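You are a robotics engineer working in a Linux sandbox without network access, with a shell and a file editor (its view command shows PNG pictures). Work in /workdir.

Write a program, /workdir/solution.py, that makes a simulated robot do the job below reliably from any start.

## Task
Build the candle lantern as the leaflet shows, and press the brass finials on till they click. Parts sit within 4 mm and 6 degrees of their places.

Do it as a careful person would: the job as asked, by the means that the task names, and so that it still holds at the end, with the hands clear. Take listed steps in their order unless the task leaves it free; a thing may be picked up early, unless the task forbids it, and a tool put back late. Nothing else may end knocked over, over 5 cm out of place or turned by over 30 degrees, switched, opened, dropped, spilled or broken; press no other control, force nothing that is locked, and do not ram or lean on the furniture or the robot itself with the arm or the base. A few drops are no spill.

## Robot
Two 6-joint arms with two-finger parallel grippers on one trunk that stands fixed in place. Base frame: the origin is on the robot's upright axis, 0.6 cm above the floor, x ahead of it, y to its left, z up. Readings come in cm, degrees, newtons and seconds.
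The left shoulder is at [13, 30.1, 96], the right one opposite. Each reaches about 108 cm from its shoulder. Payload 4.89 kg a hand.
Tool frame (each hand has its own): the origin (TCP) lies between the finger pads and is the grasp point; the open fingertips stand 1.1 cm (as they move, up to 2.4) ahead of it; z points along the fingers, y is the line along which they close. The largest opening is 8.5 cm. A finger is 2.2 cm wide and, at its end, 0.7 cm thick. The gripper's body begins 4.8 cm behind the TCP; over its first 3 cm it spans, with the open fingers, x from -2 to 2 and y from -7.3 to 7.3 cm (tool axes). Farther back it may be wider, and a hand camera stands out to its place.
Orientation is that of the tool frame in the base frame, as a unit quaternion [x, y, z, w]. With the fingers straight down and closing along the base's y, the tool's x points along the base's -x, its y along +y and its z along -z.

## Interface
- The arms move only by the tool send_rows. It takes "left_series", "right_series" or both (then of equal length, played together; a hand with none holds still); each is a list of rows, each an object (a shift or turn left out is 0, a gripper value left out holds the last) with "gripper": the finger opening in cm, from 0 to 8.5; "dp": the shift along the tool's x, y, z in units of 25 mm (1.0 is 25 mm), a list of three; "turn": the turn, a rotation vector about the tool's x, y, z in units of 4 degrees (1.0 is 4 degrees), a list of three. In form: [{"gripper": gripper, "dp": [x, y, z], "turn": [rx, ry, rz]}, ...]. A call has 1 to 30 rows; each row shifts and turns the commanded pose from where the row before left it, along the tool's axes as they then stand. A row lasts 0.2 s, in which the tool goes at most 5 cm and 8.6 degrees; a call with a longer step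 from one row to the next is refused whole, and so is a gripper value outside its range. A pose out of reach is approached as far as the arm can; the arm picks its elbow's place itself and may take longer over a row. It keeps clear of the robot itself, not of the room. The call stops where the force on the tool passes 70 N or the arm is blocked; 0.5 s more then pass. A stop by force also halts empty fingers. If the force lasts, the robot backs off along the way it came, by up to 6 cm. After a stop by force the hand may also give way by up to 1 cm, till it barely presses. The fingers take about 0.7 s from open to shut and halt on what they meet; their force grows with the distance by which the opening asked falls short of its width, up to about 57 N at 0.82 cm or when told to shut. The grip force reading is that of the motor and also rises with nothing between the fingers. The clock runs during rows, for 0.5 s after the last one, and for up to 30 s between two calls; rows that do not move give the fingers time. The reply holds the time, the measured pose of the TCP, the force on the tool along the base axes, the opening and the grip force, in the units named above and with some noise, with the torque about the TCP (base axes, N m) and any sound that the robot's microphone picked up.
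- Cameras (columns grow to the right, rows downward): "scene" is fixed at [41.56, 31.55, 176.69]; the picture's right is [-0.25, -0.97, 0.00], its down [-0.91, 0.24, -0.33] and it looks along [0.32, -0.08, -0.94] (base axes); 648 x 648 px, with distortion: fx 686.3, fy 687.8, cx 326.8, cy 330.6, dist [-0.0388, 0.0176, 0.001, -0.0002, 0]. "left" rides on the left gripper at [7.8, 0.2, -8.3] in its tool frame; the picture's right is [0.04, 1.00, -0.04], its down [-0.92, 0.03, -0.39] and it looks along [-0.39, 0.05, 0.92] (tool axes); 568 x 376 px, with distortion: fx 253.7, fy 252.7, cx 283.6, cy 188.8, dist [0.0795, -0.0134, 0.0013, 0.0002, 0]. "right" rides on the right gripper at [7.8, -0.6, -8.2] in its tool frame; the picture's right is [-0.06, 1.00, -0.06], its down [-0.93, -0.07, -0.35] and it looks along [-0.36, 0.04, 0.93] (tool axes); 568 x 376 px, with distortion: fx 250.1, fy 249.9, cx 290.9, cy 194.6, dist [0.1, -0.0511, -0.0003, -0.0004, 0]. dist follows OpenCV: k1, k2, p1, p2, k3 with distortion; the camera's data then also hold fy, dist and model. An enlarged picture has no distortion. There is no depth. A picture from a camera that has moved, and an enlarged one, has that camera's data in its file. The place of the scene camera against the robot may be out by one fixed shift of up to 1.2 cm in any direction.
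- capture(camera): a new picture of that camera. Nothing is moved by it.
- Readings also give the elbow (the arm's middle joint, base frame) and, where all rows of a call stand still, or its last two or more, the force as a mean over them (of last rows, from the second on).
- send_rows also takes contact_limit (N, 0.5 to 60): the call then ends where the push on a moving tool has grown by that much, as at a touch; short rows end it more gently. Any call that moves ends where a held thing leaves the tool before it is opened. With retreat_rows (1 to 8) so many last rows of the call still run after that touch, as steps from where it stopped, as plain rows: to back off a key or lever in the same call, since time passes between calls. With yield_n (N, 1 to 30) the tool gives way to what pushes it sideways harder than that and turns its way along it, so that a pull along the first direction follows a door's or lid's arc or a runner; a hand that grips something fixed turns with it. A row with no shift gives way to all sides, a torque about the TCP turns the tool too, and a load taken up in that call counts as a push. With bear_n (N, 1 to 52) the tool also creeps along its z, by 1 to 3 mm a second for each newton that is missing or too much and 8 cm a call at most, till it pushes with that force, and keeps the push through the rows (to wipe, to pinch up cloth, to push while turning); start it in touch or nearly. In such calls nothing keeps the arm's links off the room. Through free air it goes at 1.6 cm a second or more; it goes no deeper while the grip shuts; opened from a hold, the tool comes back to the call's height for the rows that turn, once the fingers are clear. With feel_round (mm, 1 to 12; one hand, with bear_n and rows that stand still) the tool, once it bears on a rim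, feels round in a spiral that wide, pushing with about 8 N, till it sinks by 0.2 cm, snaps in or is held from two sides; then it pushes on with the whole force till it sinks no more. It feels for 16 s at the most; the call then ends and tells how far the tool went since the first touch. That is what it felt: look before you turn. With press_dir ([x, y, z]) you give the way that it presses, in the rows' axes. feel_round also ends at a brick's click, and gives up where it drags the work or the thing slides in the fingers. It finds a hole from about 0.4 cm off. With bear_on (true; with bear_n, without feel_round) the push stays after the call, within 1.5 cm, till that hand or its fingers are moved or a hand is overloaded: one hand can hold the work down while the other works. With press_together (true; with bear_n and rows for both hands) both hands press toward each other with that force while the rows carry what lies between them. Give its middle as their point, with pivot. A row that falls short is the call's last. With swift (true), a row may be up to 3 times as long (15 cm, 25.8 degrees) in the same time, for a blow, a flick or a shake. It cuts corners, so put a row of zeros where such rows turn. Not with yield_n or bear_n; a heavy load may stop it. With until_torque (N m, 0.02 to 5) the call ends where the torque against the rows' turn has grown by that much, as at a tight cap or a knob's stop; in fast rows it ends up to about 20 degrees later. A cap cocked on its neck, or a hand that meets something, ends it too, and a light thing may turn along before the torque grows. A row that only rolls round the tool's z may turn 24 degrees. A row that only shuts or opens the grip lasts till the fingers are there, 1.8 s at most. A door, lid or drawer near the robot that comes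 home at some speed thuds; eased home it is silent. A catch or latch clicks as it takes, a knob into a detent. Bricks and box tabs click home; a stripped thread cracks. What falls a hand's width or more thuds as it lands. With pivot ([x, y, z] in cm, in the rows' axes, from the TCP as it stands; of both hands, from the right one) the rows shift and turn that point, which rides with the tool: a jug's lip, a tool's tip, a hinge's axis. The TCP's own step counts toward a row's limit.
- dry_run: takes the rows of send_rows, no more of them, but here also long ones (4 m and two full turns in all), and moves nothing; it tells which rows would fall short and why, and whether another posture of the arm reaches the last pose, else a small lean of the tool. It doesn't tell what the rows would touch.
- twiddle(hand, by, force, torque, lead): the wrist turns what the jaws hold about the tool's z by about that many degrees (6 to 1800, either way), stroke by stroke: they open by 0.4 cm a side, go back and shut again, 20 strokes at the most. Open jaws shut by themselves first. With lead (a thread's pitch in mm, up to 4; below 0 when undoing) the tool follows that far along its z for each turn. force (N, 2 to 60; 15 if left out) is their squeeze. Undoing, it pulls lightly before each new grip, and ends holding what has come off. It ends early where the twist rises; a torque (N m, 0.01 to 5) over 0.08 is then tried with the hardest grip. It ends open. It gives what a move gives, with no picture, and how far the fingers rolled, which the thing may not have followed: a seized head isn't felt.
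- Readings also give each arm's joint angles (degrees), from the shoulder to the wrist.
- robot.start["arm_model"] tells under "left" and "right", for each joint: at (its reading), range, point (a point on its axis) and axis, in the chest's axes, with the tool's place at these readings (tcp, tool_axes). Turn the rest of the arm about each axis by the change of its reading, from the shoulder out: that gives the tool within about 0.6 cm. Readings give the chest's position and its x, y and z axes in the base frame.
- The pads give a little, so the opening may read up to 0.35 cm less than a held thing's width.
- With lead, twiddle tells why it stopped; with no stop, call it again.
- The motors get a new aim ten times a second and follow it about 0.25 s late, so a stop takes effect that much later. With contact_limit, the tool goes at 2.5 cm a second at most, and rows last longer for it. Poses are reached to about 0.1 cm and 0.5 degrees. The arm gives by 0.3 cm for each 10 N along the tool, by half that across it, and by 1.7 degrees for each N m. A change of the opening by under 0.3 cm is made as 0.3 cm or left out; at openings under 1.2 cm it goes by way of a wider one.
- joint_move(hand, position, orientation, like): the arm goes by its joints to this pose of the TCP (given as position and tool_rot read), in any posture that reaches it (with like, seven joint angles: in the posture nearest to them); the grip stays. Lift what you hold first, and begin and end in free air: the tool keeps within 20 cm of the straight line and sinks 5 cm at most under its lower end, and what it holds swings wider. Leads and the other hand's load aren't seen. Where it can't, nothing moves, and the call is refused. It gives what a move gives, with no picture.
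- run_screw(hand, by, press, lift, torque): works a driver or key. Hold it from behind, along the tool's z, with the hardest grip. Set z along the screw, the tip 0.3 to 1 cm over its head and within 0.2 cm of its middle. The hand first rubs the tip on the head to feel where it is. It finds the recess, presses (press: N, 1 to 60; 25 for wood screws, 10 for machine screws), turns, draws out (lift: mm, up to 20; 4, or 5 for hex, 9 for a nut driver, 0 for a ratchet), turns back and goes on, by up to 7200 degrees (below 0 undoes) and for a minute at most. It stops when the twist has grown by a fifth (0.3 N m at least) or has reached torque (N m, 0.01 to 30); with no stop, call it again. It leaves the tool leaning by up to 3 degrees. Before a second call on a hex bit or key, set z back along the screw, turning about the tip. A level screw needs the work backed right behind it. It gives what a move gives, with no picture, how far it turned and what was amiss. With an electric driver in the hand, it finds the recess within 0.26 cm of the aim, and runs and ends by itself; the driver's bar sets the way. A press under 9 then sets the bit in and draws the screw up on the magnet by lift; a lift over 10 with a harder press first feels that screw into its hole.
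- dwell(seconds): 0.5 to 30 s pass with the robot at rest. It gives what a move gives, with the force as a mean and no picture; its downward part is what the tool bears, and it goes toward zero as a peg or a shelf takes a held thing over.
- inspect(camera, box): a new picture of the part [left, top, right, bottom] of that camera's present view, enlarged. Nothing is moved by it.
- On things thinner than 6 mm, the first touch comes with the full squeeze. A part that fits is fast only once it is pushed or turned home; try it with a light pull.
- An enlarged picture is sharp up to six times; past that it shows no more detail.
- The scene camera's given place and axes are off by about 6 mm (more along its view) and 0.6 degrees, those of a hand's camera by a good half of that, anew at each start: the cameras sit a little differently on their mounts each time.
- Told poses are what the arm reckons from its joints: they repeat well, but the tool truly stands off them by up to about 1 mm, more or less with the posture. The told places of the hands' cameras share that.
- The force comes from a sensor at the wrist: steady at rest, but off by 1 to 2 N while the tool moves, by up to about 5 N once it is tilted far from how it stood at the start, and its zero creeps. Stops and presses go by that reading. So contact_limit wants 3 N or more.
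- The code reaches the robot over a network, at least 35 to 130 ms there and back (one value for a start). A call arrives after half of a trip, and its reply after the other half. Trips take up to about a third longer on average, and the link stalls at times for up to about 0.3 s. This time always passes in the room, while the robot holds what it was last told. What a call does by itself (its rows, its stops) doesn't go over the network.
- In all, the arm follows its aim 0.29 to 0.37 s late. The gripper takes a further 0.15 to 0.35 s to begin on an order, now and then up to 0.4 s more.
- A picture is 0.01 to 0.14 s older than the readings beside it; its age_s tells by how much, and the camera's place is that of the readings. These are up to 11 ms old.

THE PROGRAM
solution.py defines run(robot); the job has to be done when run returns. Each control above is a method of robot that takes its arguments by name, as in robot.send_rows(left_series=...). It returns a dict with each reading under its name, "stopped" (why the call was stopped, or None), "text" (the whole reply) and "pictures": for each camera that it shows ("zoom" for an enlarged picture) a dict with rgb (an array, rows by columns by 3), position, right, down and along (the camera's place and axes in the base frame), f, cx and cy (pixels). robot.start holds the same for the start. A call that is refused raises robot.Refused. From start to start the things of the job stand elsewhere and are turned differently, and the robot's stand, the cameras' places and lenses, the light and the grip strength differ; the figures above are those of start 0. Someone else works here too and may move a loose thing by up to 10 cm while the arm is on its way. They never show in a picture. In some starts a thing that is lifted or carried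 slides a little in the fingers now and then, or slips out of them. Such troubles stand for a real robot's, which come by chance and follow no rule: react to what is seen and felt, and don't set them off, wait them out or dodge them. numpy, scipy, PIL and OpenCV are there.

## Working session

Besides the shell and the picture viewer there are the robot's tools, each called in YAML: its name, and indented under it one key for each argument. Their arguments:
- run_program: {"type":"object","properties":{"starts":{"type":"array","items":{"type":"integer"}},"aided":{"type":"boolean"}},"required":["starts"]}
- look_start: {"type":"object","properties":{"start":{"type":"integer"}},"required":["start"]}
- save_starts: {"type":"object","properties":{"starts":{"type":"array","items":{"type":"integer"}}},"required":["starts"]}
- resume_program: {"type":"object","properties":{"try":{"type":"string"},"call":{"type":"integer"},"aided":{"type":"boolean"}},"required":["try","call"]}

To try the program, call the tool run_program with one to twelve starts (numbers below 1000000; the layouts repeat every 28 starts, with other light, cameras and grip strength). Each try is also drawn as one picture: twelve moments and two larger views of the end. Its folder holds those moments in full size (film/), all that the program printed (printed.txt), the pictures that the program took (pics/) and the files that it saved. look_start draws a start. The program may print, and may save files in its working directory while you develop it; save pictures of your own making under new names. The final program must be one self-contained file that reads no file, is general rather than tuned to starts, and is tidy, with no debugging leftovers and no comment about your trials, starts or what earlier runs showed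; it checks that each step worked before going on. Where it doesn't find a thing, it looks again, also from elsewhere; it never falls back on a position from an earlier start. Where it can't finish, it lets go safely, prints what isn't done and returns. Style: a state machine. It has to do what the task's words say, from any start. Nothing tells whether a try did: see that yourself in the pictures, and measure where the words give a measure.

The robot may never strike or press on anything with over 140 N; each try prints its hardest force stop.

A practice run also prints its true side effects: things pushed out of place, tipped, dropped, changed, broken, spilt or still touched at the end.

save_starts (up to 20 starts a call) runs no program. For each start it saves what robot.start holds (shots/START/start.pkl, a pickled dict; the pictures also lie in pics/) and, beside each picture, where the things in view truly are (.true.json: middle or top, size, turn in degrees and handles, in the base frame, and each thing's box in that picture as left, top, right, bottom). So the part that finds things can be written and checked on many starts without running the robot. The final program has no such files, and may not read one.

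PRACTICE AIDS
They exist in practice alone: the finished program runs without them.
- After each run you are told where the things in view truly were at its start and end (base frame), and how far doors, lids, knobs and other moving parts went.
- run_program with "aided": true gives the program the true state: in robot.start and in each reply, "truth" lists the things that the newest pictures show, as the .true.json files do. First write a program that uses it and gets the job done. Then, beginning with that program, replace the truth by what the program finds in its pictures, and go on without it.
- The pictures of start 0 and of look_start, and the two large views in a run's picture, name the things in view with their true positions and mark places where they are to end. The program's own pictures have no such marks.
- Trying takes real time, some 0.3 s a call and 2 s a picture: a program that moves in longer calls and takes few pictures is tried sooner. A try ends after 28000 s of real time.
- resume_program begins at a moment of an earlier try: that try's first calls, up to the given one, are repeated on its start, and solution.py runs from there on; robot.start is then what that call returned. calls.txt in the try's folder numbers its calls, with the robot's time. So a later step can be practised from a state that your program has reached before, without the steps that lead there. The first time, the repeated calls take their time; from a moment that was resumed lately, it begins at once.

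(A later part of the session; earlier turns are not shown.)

```bash
cd /workdir && ls && wc -l src/*.py && cat src/00_head.py src/10_shapes.py
```

```text
dev.py
mont.py
ortho.py
pics
py
rect.py
runs
shots
solution.py
src
start0
tmp
  105 src/00_head.py
  233 src/10_shapes.py
  139 src/20_arm.py
  198 src/30_fit.py
  210 src/40_cell.py
  141 src/50_setup.py
 1026 total
"""Builds the candle lantern of the leaflet: posts, candle, two tiers of slats, top, finials.

Lengths are in cm, angles in degrees, poses are 4 x 4 matrices in the robot's base frame.
"""
import functools
import itertools
import math

import cv2
import numpy as np
from scipy import ndimage
from scipy.spatial import ConvexHull
from scipy.spatial.transform import Rotation

HANDS = ("left", "right")
EX, EY, EZ = np.eye(3)


# ---------------------------------------------------------------- poses

def unit(v):
    v = np.asarray(v, float)
    return v / np.maximum(np.linalg.norm(v, axis=-1, keepdims=True), 1e-12)


def rot(axis, degrees):
    return cv2.Rodrigues(unit(axis) * math.radians(degrees))[0]


def rotvec(R):
    """The rotation vector of R, in degrees."""
    return Rotation.from_matrix(R).as_rotvec(degrees=True)


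def from_rotvec(v):
    return cv2.Rodrigues(np.radians(np.asarray(v, float)))[0]


def pose(p=(0, 0, 0), R=None):
    T = np.eye(4)
    T[:3, 3] = p
    if R is not None:
        T[:3, :3] = R
    return T


def inv(T):
    return pose(-T[:3, :3].T @ T[:3, 3], T[:3, :3].T)


def apply(T, points):
    return np.asarray(points) @ T[:3, :3].T + T[:3, 3]


def shifted(T, by):
    return pose(T[:3, 3] + by, T[:3, :3])


def angle_between(a, b):
    return math.degrees(math.acos(np.clip(unit(a) @ unit(b), -1, 1)))


def turn_onto(a, b):
    """The smallest rotation that takes direction a to direction b."""
    axis = np.cross(a, b)
    if np.linalg.norm(axis) < 1e-9:
        axis = np.cross(a, [0.36, 0.48, 0.8])
    return rot(axis, angle_between(a, b))


def heading(v):
    return math.degrees(math.atan2(v[1], v[0]))


def wrap(degrees, period=360):
    return (degrees + period / 2) % period - period / 2


def gap(A, B):
    """Distance and angle between two poses."""
    cos = (np.trace(A[:3, :3].T @ B[:3, :3]) - 1) / 2
    return float(np.linalg.norm(A[:3, 3] - B[:3, 3])), math.degrees(math.acos(np.clip(cos, -1, 1)))


def line(A, B, step=4.0, turn=8.0):
    """Evenly spaced poses from A (left out) to B."""
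    dist, angle = gap(A, B)
    n = max(1, math.ceil(dist / step), math.ceil(angle / turn))
    v = rotvec(A[:3, :3].T @ B[:3, :3])
    return [pose(A[:3, 3] + (B[:3, 3] - A[:3, 3]) * t, A[:3, :3] @ from_rotvec(v * t))
            for t in np.arange(1, n + 1) / n]


def tool_down(yaw=0.0, lean=0.0, toward=0.0):
    """Tool axes with the fingers down, rolled by yaw, then leant so that they point toward a heading."""
    return rot(rot(EZ, toward) @ -EY, lean) @ rot(EZ, yaw) @ np.diag([-1.0, 1.0, -1.0])


class Setback(Exception):
    """A step did not work out; the state machine decides what comes next."""


class Dropped(Setback):
    """The held part has left the fingers."""


# ---------------------------------------------------------------- shapes

class Solid:
    """A union of convex pieces, with what is needed to see it and to keep clear of it.

    pieces are (corner points, colour); marks are (closed outline, normal) of holes in a face.
    """

    def __init__(self, pieces, marks=(), spacing=0.3):
        hulls = [ConvexHull(points) for points, _ in pieces]
        self.corners = [h.points[h.vertices] for h in hulls]
        self.colours = [colour for _, colour in pieces]
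        self.planes = [h.equations[np.unique(h.equations.round(3) + 0.0, axis=0, return_index=True)[1]]
                       for h in hulls]
        self.centres = np.array([(c.min(0) + c.max(0)) / 2 for c in self.corners])
        self.radii = np.array([np.linalg.norm(c - m, axis=1).max() for c, m in zip(self.corners, self.centres)])
        self.vertices = np.vstack(self.corners)
        self.centre = (self.vertices.min(0) + self.vertices.max(0)) / 2
        self.radius = float(np.linalg.norm(self.vertices - self.centre, axis=1).max())
        edges = [self.exposed(self.edge_samples(h, spacing), k) for k, h in enumerate(hulls)]
        for outline, normal in marks:
            edges += [self.along(a, b, normal, normal, spacing / 2, True)
                      for a, b in zip(outline, np.roll(outline, 1, axis=0))]
        self.edges = np.vstack(edges)
        skin = [self.exposed(self.skin_samples(h, spacing), k) for k, h in enumerate(hulls)]
        self.skin_colour = np.repeat(self.colours, [len(s) for s in skin])
        self.skin = np.vstack(skin)

    @staticmethod
    def along(a, b, n1, n2, spacing, sharp):
        """Rows of point, direction, both face normals and sharpness along the edge from a to b."""
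        n = max(1, round(np.linalg.norm(b - a) / spacing))
        points = a + np.outer((np.arange(n) + 0.5) / n, b - a)
        return np.hstack([points, np.tile(np.r_[unit(b - a), n1, n2, sharp], (n, 1))])

    def edge_samples(self, hull, spacing):
        rows = []
        for i, neighbours in enumerate(hull.neighbors):
            for corner, j in enumerate(neighbours):
                n1, n2 = hull.equations[i, :3], hull.equations[j, :3]
                if i < j and n1 @ n2 < 0.9995:
                    a, b = hull.points[np.delete(hull.simplices[i], corner)]
                    rows.append(self.along(a, b, n1, n2, spacing, n1 @ n2 < 0.7))
        return np.vstack(rows)

    @staticmethod
    def skin_samples(hull, spacing):
        """Rows of point and normal, spread evenly over the surface."""
        a, b, c = hull.points[hull.simplices].transpose(1, 0, 2)
        area = np.cumsum(np.linalg.norm(np.cross(b - a, c - a), axis=1) / 2)
        k = np.arange(math.ceil(area[-1] / spacing ** 2))
        face = np.searchsorted(area, (k + 0.5) / len(k) * area[-1])
        uv = (0.5 + np.outer(k, [0.7548777, 0.5698403])) % 1
        uv = np.where(uv.sum(1, keepdims=True) > 1, 1 - uv, uv)
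        return np.hstack([a[face] + uv[:, :1] * (b - a)[face] + uv[:, 1:] * (c - a)[face], hull.equations[face, :3]])

    def exposed(self, rows, own):
        keep = np.ones(len(rows), bool)
        for k, planes in enumerate(self.planes):
            if k != own:
                keep &= (rows[:, :3] @ planes[:, :3].T + planes[:, 3]).max(1) > 0.005
        return rows[keep]

    def distance(self, points, within):
        """A lower bound on each point's distance, good up to its given range."""
        result = np.full(len(points), np.inf)
        near = np.linalg.norm(points[:, None] - self.centres, axis=2) - self.radii < np.reshape(within, (-1, 1))
        for k in np.flatnonzero(near.any(0)):
            rows, planes = near[:, k], self.planes[k]
            result[rows] = np.minimum(result[rows], (points[rows] @ planes[:, :3].T + planes[:, 3]).max(1))
        return result

    def hides(self, points, eye, grow):
        """Which points the solid, grown by so much, hides from the eye."""
        rays = unit(eye - points)
        to = self.centres - points[:, None]
        near = (to ** 2).sum(2) - np.einsum("nkd,nd->nk", to, rays) ** 2 < (self.radii + 0.5) ** 2
        hidden = np.zeros(len(points), bool)
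        for k in np.flatnonzero(near.any(0)):
            rows, planes = near[:, k], self.planes[k]
            height = points[rows] @ planes[:, :3].T + planes[:, 3] - grow
            slope = rays[rows] @ planes[:, :3].T
            slope[abs(slope) < 1e-9] = 1e-9
            enter = np.where(slope < 0, -height / slope, 0).max(1)
            leave = np.where(slope > 0, -height / slope, np.inf).min(1)
            hidden[rows] |= (enter < leave) & (leave < np.linalg.norm(eye - points[rows], axis=1))
        return hidden


def block(x, y, z):
    return np.array(list(itertools.product(x, y, z)), float)


def square(half, z, x=0.0, y=0.0):
    return np.array([[x + a * half, y + b * half, z] for a, b in QUADRANTS])


def circle(radius, z, sides=24, x=0.0, y=0.0):
    a = np.arange(sides) * 2 * np.pi / sides
    radius *= 2 / (1 + math.cos(math.pi / sides))
    return np.column_stack([x + radius * np.cos(a), y + radius * np.sin(a), np.full(sides, z)])


def turned(profile, sides=24):
    return np.vstack([circle(r, z, sides) for r, z in profile])


def rod(a, b, radius, sides=10):
    a, b = np.asarray(a, float), np.asarray(b, float)
    return apply(pose(a, turn_onto(EZ, b - a)), turned([(radius, 0), (radius, np.linalg.norm(b - a))], sides))


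QUADRANTS = ((1, 1), (1, -1), (-1, -1), (-1, 1))


class Kit:
    """The lantern's parts. Their proportions are fixed; their common scale is measured at the start.

    Origins: the base's is on its upper face, a post's on its shoulder, a slat's in its middle
    (x along it, y through it), and the others' under their feet. The top's handle runs along x.
    """

    SIZES = dict(pitch=5.055, base_half=6.985, base_height=2.3, socket=0.79, ring_out=2.825, ring_in=2.475,
                 ring_height=0.8, post_half=1.172, post_height=8.93, core=0.7, groove=0.33, flare=0.19,
                 tenon=0.75, tenon_length=1.7, peg=0.385, peg_length=1.87, rack_height=2.1, slat_half=4.305,
                 slat_rise=2.19, slat_thick=0.285, waist=1.42, notch_in=2.34, notch_out=2.92, candle_radius=2.41,
                 candle_height=7.55, top_half=6.7, top_thick=0.92, window=3.51, hole=0.44, handle_height=6.32,
                 handle_radius=0.71, handle_half=2.53, stem=0.867, stem_height=0.93, head=1.0,
                 finial_height=2.465, bore=0.416)

    def __init__(self, scale=1.0):
        self.scale = scale
        for name, size in self.SIZES.items():
            setattr(self, name, size * scale)
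        self.solids = dict(base=self.base(), post=self.post(), candle=self.candle(), teal=self.slat("teal"),
                           red=self.slat("red"), top=self.top(), finial=self.finial())

    def base(self):
        plate = np.vstack([square(self.base_half, 0), square(self.base_half, -self.base_height)])
        ring = turned([(self.ring_out, -0.1), (self.ring_out, self.ring_height)], 40)
        marks = [(square(self.socket, 0, a * self.pitch, b * self.pitch), EZ) for a, b in QUADRANTS]
        return Solid([(plate, "wood"), (ring, "")], marks + [(circle(self.ring_in, self.ring_height, 40), EZ)], 0.4)

    def post(self):
        half, top, tip, bevel = self.post_half, self.post_height, self.post_height + self.peg_length, self.flare
        rib = np.vstack([block((self.groove, half), (self.groove, half), (0, top - 2 * bevel)),
                         block((self.groove + bevel, half), (self.groove + bevel, half), (top,))])
        tenon = np.vstack([square(self.tenon, 0), square(self.tenon, 1.6 * bevel - self.tenon_length),
                           square(self.tenon - bevel, -self.tenon_length)])
        peg = turned([(self.peg, top - 0.1), (self.peg, tip - 1.3 * bevel), (self.peg - bevel, tip)], 16)
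        return Solid([(rib * (a, b, 1), "grey") for a, b in QUADRANTS]
                     + [(np.vstack([square(self.core, 0), square(self.core, top)]), "grey"), (tenon, ""), (peg, "")])

    def slat(self, colour):
        half, rise, bevel, faces = self.slat_half, self.slat_rise, self.flare, (-self.slat_thick, self.slat_thick)
        ear = np.vstack([block((x,), faces, (-z, z)) for x, z in (
            (self.notch_in, self.waist), (self.notch_out, rise), (half - bevel, rise), (half, rise - bevel))])
        waist = block((-self.notch_out, self.notch_out), faces, (-self.waist, self.waist))
        return Solid([(ear, colour), (ear * (-1, 1, 1), colour), (waist, colour)], spacing=0.2)

    def candle(self):
        r, h = self.candle_radius, self.candle_height
        return Solid([(turned([(r - 0.2, 0), (r, 0.25), (r, h - 0.15), (r - 0.15, h)], 48), "wax")])

    def top(self):
        out, inner, z = self.top_half, self.window, (0, self.top_thick)
        rise, r, half, bend = self.handle_height, self.handle_radius, self.handle_half, 2.3 * self.scale
        arch = [(self.pitch, 0, 0.5)] + [(self.pitch - bend + bend * math.cos(a), 0, rise - bend + bend * math.sin(a))
                                         for a in np.linspace(0, math.pi / 2, 5)]
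        side = [(block((-out, out), (inner, out), z), "wood"), (block((inner, out), (-inner - 1, inner + 1), z), "wood")]
        side += [(rod(a, b, 0.28 * self.scale), "") for a, b in zip(arch, arch[1:])]
        grip = turned([(r - 0.15, -half), (r, 0.3 - half), (r, half - 0.3), (r - 0.15, half)], 16)[:, ::-1] + rise * EZ
        marks = [(circle(self.hole, self.top_thick, 16, a * self.pitch, b * self.pitch), EZ) for a, b in QUADRANTS]
        return Solid(side + [(points * (-1, -1, 1), colour) for points, colour in side] + [(grip, "wood")], marks, 0.4)

    def finial(self):
        r, h = self.head, self.finial_height
        stem = turned([(self.stem, 0), (self.stem, self.stem_height)], 20)
        head = turned([(self.stem, self.stem_height), (r, 0.54 * h), (r, 0.73 * h), (0.76 * r, 0.91 * h),
                       (0.4 * r, 0.985 * h), (0.1 * r, h)], 20)
        return Solid([(stem, "brass"), (head, "brass")], [(circle(self.bore, 0, 12), -EZ)], 0.15)


PAD_LENGTH, PAD_HALF, PAD_THICK = 3.75, 1.1, 0.7
PALM = 4.8


def fingertip(width):
    """How far the fingertips stand ahead of the TCP at this opening."""
    return 2.4 - 5.7 + math.sqrt(5.7 ** 2 - (width / 2 - 0.57) ** 2)


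@functools.cache
def pads(width):
    """The finger pads, as the hand's own camera sees them."""
    tip, y = fingertip(width), (width / 2, width / 2 + PAD_THICK)
    pad = np.vstack([block((-PAD_HALF, PAD_HALF), y, (tip - PAD_LENGTH,))]
                    + [block(np.array([-1, 1]) * (PAD_HALF - 0.5 + 0.5 * math.cos(a)), y, (tip - 0.5 + 0.5 * math.sin(a),))
                       for a in np.linspace(0, math.pi / 2, 4)])
    return Solid([(pad, ""), (pad * (1, -1, 1), "")], spacing=0.15)


@functools.cache
def fingers(width):
    """Pads, fingers, linkage and palm at this opening, in the tool frame."""
    tip, y = fingertip(width), width / 2
    root, joint = tip - PAD_LENGTH, 5.7 + min(width, 4) * 0.2
    side = [pads(width).corners[0],
            block((-0.75, 0.75), (y + 0.5, y + 1.35), (root - 0.5, tip - 0.65)),
            np.vstack([block((-1.95, 1.95), (y + 0.1, y + 1.35), (root - 0.2, root - 1.3)),
                       block((-1.95, 1.95), (0.6, 2.0), (-8.4,))]),
            np.vstack([block((-1.35, 1.35), (y + 1.2,), (root - 0.3,)),
                       block((-1.35, 1.35), (y + 3.1,), (root - 1.05,)),
                       block((-1.35, 1.35), (joint - 2, joint + 0.7), (tip - 8.8 - 0.15 * width, tip - 9.7 - 0.15 * width))])]
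    palm = np.vstack([block((-1.6, 1.6), (-2.1, 2.1), (-PALM,)), block((-2, 2), (-4.2, 4.2), (-7.8,)),
                      block((-3.4, 3.4), (-4.2, 4.2), (-10.5,))])
    return Solid([(p * (1, s, 1), "") for p in side for s in (1, -1)] + [(palm, "")], spacing=0.6)


class Thing:
    """A solid at a pose."""

    def __init__(self, solid, T, kind="", fuzz=0.0):
        self.solid, self.T, self.kind, self.fuzz = solid, T, kind, fuzz

    @property
    def middle(self):
        return apply(self.T, self.solid.centre)

    def at(self, T):
        return Thing(self.solid, T, self.kind, self.fuzz)
```

```bash
cd /workdir && cat src/20_arm.py src/30_fit.py
```

```text
# ---------------------------------------------------------------- arms

class Kinematics:
    """Closed-form kinematics of one arm, elbow up, with the link lengths of its arm_model."""

    def __init__(self, model, chest):
        points = np.array(model["point"]) + chest
        self.origin = points[0]
        self.side = 1.0 if model["axis"][0][2] < 0 else -1.0
        across, fifth = np.array(model["axis"][1]), np.array(model["axis"][5])
        points[6] = points[5] + fifth * ((points[6] - points[5]) @ fifth)
        flat = points - np.outer(points @ across, across)
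        self.offset = float((points[6] - points[0]) @ across)
        self.upper, self.fore, self.wrist = (float(np.linalg.norm(flat[b] - flat[a]))
                                             for a, b in ((1, 3), (3, 4), (4, 6)))
        self.tool = float(np.linalg.norm(np.array(model["tcp"]) + chest - points[6]))
        self.limits = np.delete(np.array(model["range"], float), 2, axis=0)

    def joints(self, T, margin=4.0, bend=14.0):
        """The six joint angles for tool pose T, or None if T is out of easy reach."""
        x, z = T[:3, 0], T[:3, 2]
        w = T[:3, 3] - self.tool * z - self.origin
        radius = math.hypot(w[0], w[1])
        if radius < abs(self.offset) + 8:
            return None
        phi = math.atan2(w[1], w[0]) - math.asin(self.offset / radius)
        c, s = math.cos(phi), math.sin(phi)
        zu, zv = z[0] * c + z[1] * s, z[1] * c - z[0] * s
        if abs(zv) > 0.96:
            return None
        pitch = math.atan2(zu, -z[2])
        au, az = math.cos(pitch), math.sin(pitch)
        pu, pz = w[0] * c + w[1] * s - self.wrist * au, w[2] - self.wrist * az
        cos = (pu * pu + pz * pz - self.upper ** 2 - self.fore ** 2) / (2 * self.upper * self.fore)
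        if not -1 < cos < math.cos(math.radians(bend)):
            return None
        elbow = math.acos(cos)
        lift = math.atan2(pu, pz) - math.atan2(self.fore * math.sin(elbow), self.upper + self.fore * cos)
        xu, xv = x[0] * c + x[1] * s, x[1] * c - x[0] * s
        sin = az * zv * xu + (au * z[2] - az * zu) * xv - au * zv * x[2]
        roll = math.atan2(sin, -(au * xu + az * x[2]))
        q = np.degrees([-self.side * phi, lift, elbow, lift + elbow + pitch,
                        math.pi / 2 + self.side * math.asin(zv), self.side * roll])
        inside = (q > self.limits[:, 0] + margin) & (q < self.limits[:, 1] - margin)
        return q if inside.all() else None

    def frames(self, q):
        """The tool pose, and the points from the shoulder to the wrist's middle, at joint angles q."""
        phi, lift, fore = np.radians([-self.side * q[0], q[1], q[1] + q[2]])
        pitch, swing = math.radians(q[3]) - fore, math.radians(self.side * (q[4] - 90))
        u, v = np.array([math.cos(phi), math.sin(phi), 0]), np.array([-math.sin(phi), math.cos(phi), 0])
        elbow = self.origin + self.upper * (math.sin(lift) * u + math.cos(lift) * EZ)
        knuckle = elbow + self.fore * (math.sin(fore) * u + math.cos(fore) * EZ)
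        a = math.cos(pitch) * u + math.sin(pitch) * EZ
        aside = self.offset * v
        middle = knuckle + aside + self.wrist * a
        z = math.cos(swing) * (math.sin(pitch) * u - math.cos(pitch) * EZ) + math.sin(swing) * v
        x = rot(-z, self.side * q[5]) @ -a
        T = pose(middle + self.tool * z, np.column_stack([x, np.cross(z, x), z]))
        return T, np.array([self.origin + aside, elbow + aside, elbow, knuckle, knuckle + aside, middle])


class Arm:
    """One arm: turns tool poses into rows and checks that they were reached."""

    def __init__(self, robot, name):
        self.robot, self.name = robot, name
        self.kin = Kinematics(robot.start["arm_model"][name], np.array(robot.start["chest position"]))
        self.note(robot.start)
        self.aim = self.at.copy()
        self.opening = min(self.width, 8.5)

    def note(self, reply):
        self.reply = reply
        self.at = pose(reply[self.name + "_position"],
                       Rotation.from_quat(reply[self.name + "_tool_rot"]).as_matrix())
        self.width = reply[self.name + "_width"]
        self.joints = np.delete(reply[self.name + "_joint angles"], 2)
        self.force = np.array(reply.get(self.name + "_mean force", reply[self.name + "_force"]))
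        self.moment = np.array(reply[self.name + "_moment"])

    def send(self, rows, **options):
        try:
            self.note(self.robot.send_rows(**{self.name + "_series": rows}, **options))
        except self.robot.Refused as refusal:
            raise Setback(f"a move of the {self.name} arm was refused: {refusal}") from refusal
        return self.reply["stopped"]

    def follow(self, path, opening=None, rest=0, **options):
        """Runs through the poses of path. Returns why it stopped early, or None."""
        rows, here = [], self.aim
        for T in path:
            step = inv(here) @ T
            rows.append({"dp": (step[:3, 3] / 2.5).tolist(), "turn": (rotvec(step[:3, :3]) / 4).tolist()})
            here = T
        rows += [{"dp": [0, 0, 0]} for _ in range(rest)]
        if opening is not None:
            self.opening = rows[0]["gripper"] = float(np.clip(opening, 0, 8.5))
        for first in range(0, len(rows), 30):
            stopped = self.send(rows[first:first + 30], **options)
            if stopped:
                self.aim = self.at.copy()
                if "left the tool" in stopped:
                    raise Dropped("the part left the fingers")
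                return stopped
            self.aim = path[min(first + 30, len(path)) - 1].copy()
            dist, angle = gap(self.aim, self.at)
            if not options and (dist > 2.0 or angle > 6):
                self.aim = self.at.copy()
                raise Setback(f"the {self.name} arm fell short by {dist:.1f} cm and {angle:.0f} degrees")
        return None

    def swing(self, A, B, pull=0.0):
        """Poses from A to B that turn the tool as the joints allow, bowed toward the shoulder by pull."""
        qa, qb = self.kin.joints(A, -2, 1), self.kin.joints(B, -2, 1)
        if qa is None or qb is None or (abs(qa - qb)[3:].max() < 25 and not pull):
            return line(A, B, 4.6)
        path = [A]
        for t in np.linspace(0, 1, 81)[1:]:
            p = A[:3, 3] + (B[:3, 3] - A[:3, 3]) * t
            p += pull * math.sin(math.pi * t) * unit((self.kin.origin - p) * (1, 1, 0))
            path.append(pose(p, self.kin.frames(qa + (qb - qa) * t)[0][:3, :3]))
        return thinned(path)

    def grip(self, opening):
        self.follow([self.aim], opening)
        return self.width


def thinned(path, step=4.6, turn=8.2):
    """The fewest poses of a dense path (its first left out) that keep each row within its limits."""
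    kept = [path[0]]
    for T, following in zip(path[1:], path[2:] + [None]):
        dist, angle = gap(kept[-1], following) if following is not None else (np.inf, np.inf)
        if dist > step or angle > turn:
            kept += line(kept[-1], T, step, turn)
    return kept[1:]


# ---------------------------------------------------------------- fitting shapes to pictures

class View:
    """An enlarged picture with the pose of its camera (x right, y down, z along the view)."""

    def __init__(self, picture, camera, correction):
        self.rgb, self.camera = np.ascontiguousarray(picture["rgb"], np.uint8), camera
        self.f, self.centre = picture["f"], np.array([picture["cx"], picture["cy"]])
        self.told = camera_pose(picture)
        self.T = self.told @ correction
        self.screens = []

    def slopes(self):
        """Colour gradients along the columns and rows, relative to the local brightness."""
        smooth = cv2.GaussianBlur(self.rgb.astype(np.float32), (0, 0), 0.9)
        level = cv2.GaussianBlur(smooth.mean(2), (0, 0), 5)[..., None] + 25
        return [cv2.Scharr(smooth, cv2.CV_32F, a, 1 - a) / (32 * level) for a in (1, 0)]

    def project(self, points):
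        p = (points - self.T[:3, 3]) @ self.T[:3, :3]
        return p[..., :2] / np.maximum(p[..., 2:], 0.1) * self.f + self.centre

    def shows(self, pixels, border=3):
        return ((pixels > border) & (pixels < np.array(self.rgb.shape[1::-1]) - 1 - border)).all(-1)

    def hidden(self, points, things, own=None):
        """Which points lie behind the robot or one of the things."""
        eye, hidden = self.T[:3, 3], np.zeros(len(points), bool)
        rays = unit(points - eye)
        for thing in list(things) + self.screens:
            to = thing.middle - eye
            rows = ~hidden & (to @ to - (rays @ to) ** 2 < (thing.solid.radius + 0.5) ** 2)
            if rows.any():
                back = inv(thing.T)
                hidden[rows] = thing.solid.hides(apply(back, points[rows]), apply(back, eye),
                                                 -0.012 if thing is own else thing.fuzz - 0.012)
        return hidden


def camera_pose(picture):
    u, _, vt = np.linalg.svd(np.column_stack([picture["right"], picture["down"], picture["along"]]))
    return pose(picture["position"], u @ vt)


def sample(image, pixels, outside=0.0):
    pixels = pixels.astype(np.float32)
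    return cv2.remap(image, pixels[..., 0], pixels[..., 1], cv2.INTER_LINEAR, borderValue=(outside,) * 4)


class Play:
    """The freedom of things or views that move as one: shifts and turns of so much in a given frame."""

    def __init__(self, members, shift, turn, frame=None):
        self.members = members
        self.sigma = np.r_[np.broadcast_to(shift, 3), np.radians(np.broadcast_to(turn, 3))]
        self.pivots = [np.eye(4) if frame is None else inv(m.T) @ frame for m in members]
        self.used = np.zeros(6)

    def slope(self, trace):
        """How each edge sample of a trace moves for one sigma of each freedom."""
        total = np.zeros((len(trace.points), 6))
        for member, pivot in zip(self.members, self.pivots):
            if member is trace.thing or member is trace.view:
                F = member.T @ pivot
                pull = trace.pull @ F[:3, :3] * (1 if member is trace.thing else -1)
                total += np.hstack([pull, np.cross(apply(inv(F), trace.points), pull)])
        return total * self.sigma

    def move(self, step):
        self.used += step
        step = step * self.sigma
        for member, pivot in zip(self.members, self.pivots):
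            member.T = member.T @ pivot @ pose(step[:3], from_rotvec(np.degrees(step[3:]))) @ inv(pivot)


class Growth:
    """The freedom of a thing to be larger or smaller."""

    def __init__(self, thing, sigma):
        self.thing, self.sigma, self.used = thing, sigma, np.zeros(1)
        self.factor = 1.0

    def slope(self, trace):
        arms = trace.points - self.thing.T[:3, 3]
        return (trace.pull * arms).sum(1, keepdims=True) * self.sigma * (trace.thing is self.thing)

    def move(self, step):
        self.factor = 1 + step[0] * self.sigma


class Trace:
    """The visible edges of a thing in one view, and the picture's edges that lie near them."""

    STEPS = 30

    def __init__(self, thing, view, scenery, reach, most=300):
        self.thing, self.view = thing, view
        rows = thing.solid.edges
        rays = unit(apply(inv(thing.T), view.T[:3, 3]) - rows[:, :3])
        one, two = (rays * rows[:, 6:9]).sum(1), (rays * rows[:, 9:12]).sum(1)
        crease = (rows[:, 12] > 0) & (np.minimum(one, two) > 0.12)
        rows = rows[((one * two < 0) | crease) & (abs((rays * rows[:, 3:6]).sum(1)) < 0.985)]
        rows = rows[np.linspace(0, len(rows) - 1, min(len(rows), 2 * most)).astype(int)]
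        points, outline = apply(thing.T, rows[:, :3]), len(rows)
        keep = np.flatnonzero(view.shows(view.project(points), 4))
        keep = keep[~view.hidden(points[keep], [thing] + [t for t in scenery if t is not thing], thing)]
        self.share = len(keep) / max(outline, 1)
        keep = keep[np.linspace(0, len(keep) - 1, min(len(keep), most)).astype(int)]
        self.points = points[keep]
        if len(keep):
            self.search(rows[keep, 3:6] @ thing.T[:3, :3].T, reach)

    def search(self, directions, reach):
        view = self.view
        pixels = view.project(self.points)
        along = unit(view.project(self.points + 0.01 * directions) - pixels)
        across = along[:, ::-1] * (1, -1)
        self.pixel = (self.points - view.T[:3, 3]) @ view.T[:3, 2] / view.f
        self.pull = np.column_stack([across, -(across * (pixels - view.centre)).sum(1) / view.f]) @ view.T[:3, :3].T
        self.reach = max(reach, 4 * float(self.pixel.mean()))
        self.offsets = np.linspace(-self.reach, self.reach, 2 * self.STEPS + 1)
        grid = pixels[:, None] + (self.offsets / self.pixel[:, None])[..., None] * across[:, None]
        gx, gy = (sum(sample(image, grid + k * along[:, None]) for k in (-2, 0, 2)) / 3 for image in view.slopes)
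        profile = (np.linalg.norm(gx * across[:, None, :1] + gy * across[:, None, 1:], axis=2)
                   - 0.7 * np.linalg.norm(gx * along[:, None, :1] + gy * along[:, None, 1:], axis=2))
        before, here, after = profile[:, :-2], profile[:, 1:-1], profile[:, 2:]
        window = 2 * round(3.5 * self.pixel.mean() / self.reach * self.STEPS) + 1
        echo = 0.25 * ndimage.maximum_filter1d(here, window, axis=1)
        peaks = np.where((here >= before) & (here > after) & (here > np.maximum(echo, 0.006)), here, 0)
        nudge = (before - after) / np.minimum(2 * (before - 2 * here + after), -1e-9)
        best = np.argsort(-peaks, axis=1)[:, :5]
        self.found = self.offsets[best + 1] + np.take_along_axis(nudge, best, 1).clip(-1, 1) * self.reach / self.STEPS
        strength = np.take_along_axis(peaks, best, 1)
        self.strength = strength / (strength + 0.04)

    def match(self, moved, width):
        """For each sample, moved by so much, the likeliest edge's offset and how well it fits."""
        width = np.maximum(width, 0.9 * self.pixel)[:, None]
        score = self.strength * np.exp(-0.5 * ((self.found - moved[:, None]) / width) ** 2)
        best = score.argmax(1)[:, None]
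        return np.take_along_axis(self.found, best, 1)[:, 0], np.take_along_axis(score, best, 1)[:, 0]

    def score(self, moved, width):
        """The summed fit of the samples for each column of offsets."""
        width = max(width, float(self.pixel.mean()))
        table = (self.strength[:, None] * np.exp(-0.5 * ((self.found[:, None] - self.offsets[:, None]) / width) ** 2)).max(2)
        table[:, [0, -1]] = 0
        index = np.rint(moved / self.reach * self.STEPS + self.STEPS).clip(0, 2 * self.STEPS).astype(int)
        return np.take_along_axis(table, index, 1).sum(0)


def traces_of(pairs, scenery, reach):
    traces = [Trace(thing, view, scenery, reach) for thing, view in pairs]
    return [t for t in traces if len(t.points) >= 6]


def fit(pairs, plays, scenery, reaches=(0.6, 0.25, 0.15)):
    """Moves things and views within their play till the things' edges lie on those of the pictures.

    pairs are (thing, view). Reaches of 0.4 cm and more begin with a random search.
    """
    random = np.random.default_rng(0)
    for reach in reaches:
        traces = traces_of(pairs, scenery, reach)
        if not traces:
            return
        slopes = [np.hstack([play.slope(t) for play in plays]) for t in traces]
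        used = np.concatenate([play.used for play in plays])
        step = np.zeros(len(used))
        if reach >= 0.4:
            effect = sum(J.T @ J for J in slopes) / sum(len(J) for J in slopes)
            spread = np.linalg.cholesky(np.linalg.inv(np.eye(len(used)) + effect / (0.35 * reach) ** 2))
            elite = step[:, None]
            for size in (1.0, 0.6, 0.35, 0.2, 0.1):
                tries = elite[:, random.integers(elite.shape[1], size=500)]
                tries = np.hstack([elite, tries + size * spread @ random.normal(size=tries.shape)])
                score = sum(t.score(J @ tries, reach * (0.07 + 0.12 * size)) for t, J in zip(traces, slopes))
                elite = tries[:, np.argsort(0.5 * ((tries + used[:, None]) ** 2).sum(0) - score)[:16]]
            step = elite[:, 0]
        for width in np.geomspace(min(reach / 2.5, max(0.1, reach / 8)), 0.035, 6):
            H, g = np.eye(len(used)), -used
            for t, J in zip(traces, slopes):
                offset, weight = t.match(J @ step, width)
                weight = weight / (0.04 ** 2 + t.pixel ** 2)
                H, g = H + J.T @ (J * weight[:, None]), g + J.T @ (weight * offset)
            step = np.linalg.solve(H, g)
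        for play, part in zip(plays, np.split(step, np.cumsum([len(p.used) for p in plays])[:-1])):
            play.move(part)


def edge_support(thing, views, scenery):
    """The share of the thing's visible edges that the pictures show, and how many samples are visible."""
    traces = traces_of([(thing, view) for view in views], scenery, 0.2)
    scores = np.concatenate([t.match(np.zeros(len(t.points)), 0.05)[1] for t in traces] + [[]])
    return float(np.minimum(scores / 0.4, 1).sum() / max(len(scores), 1)), len(scores)
```

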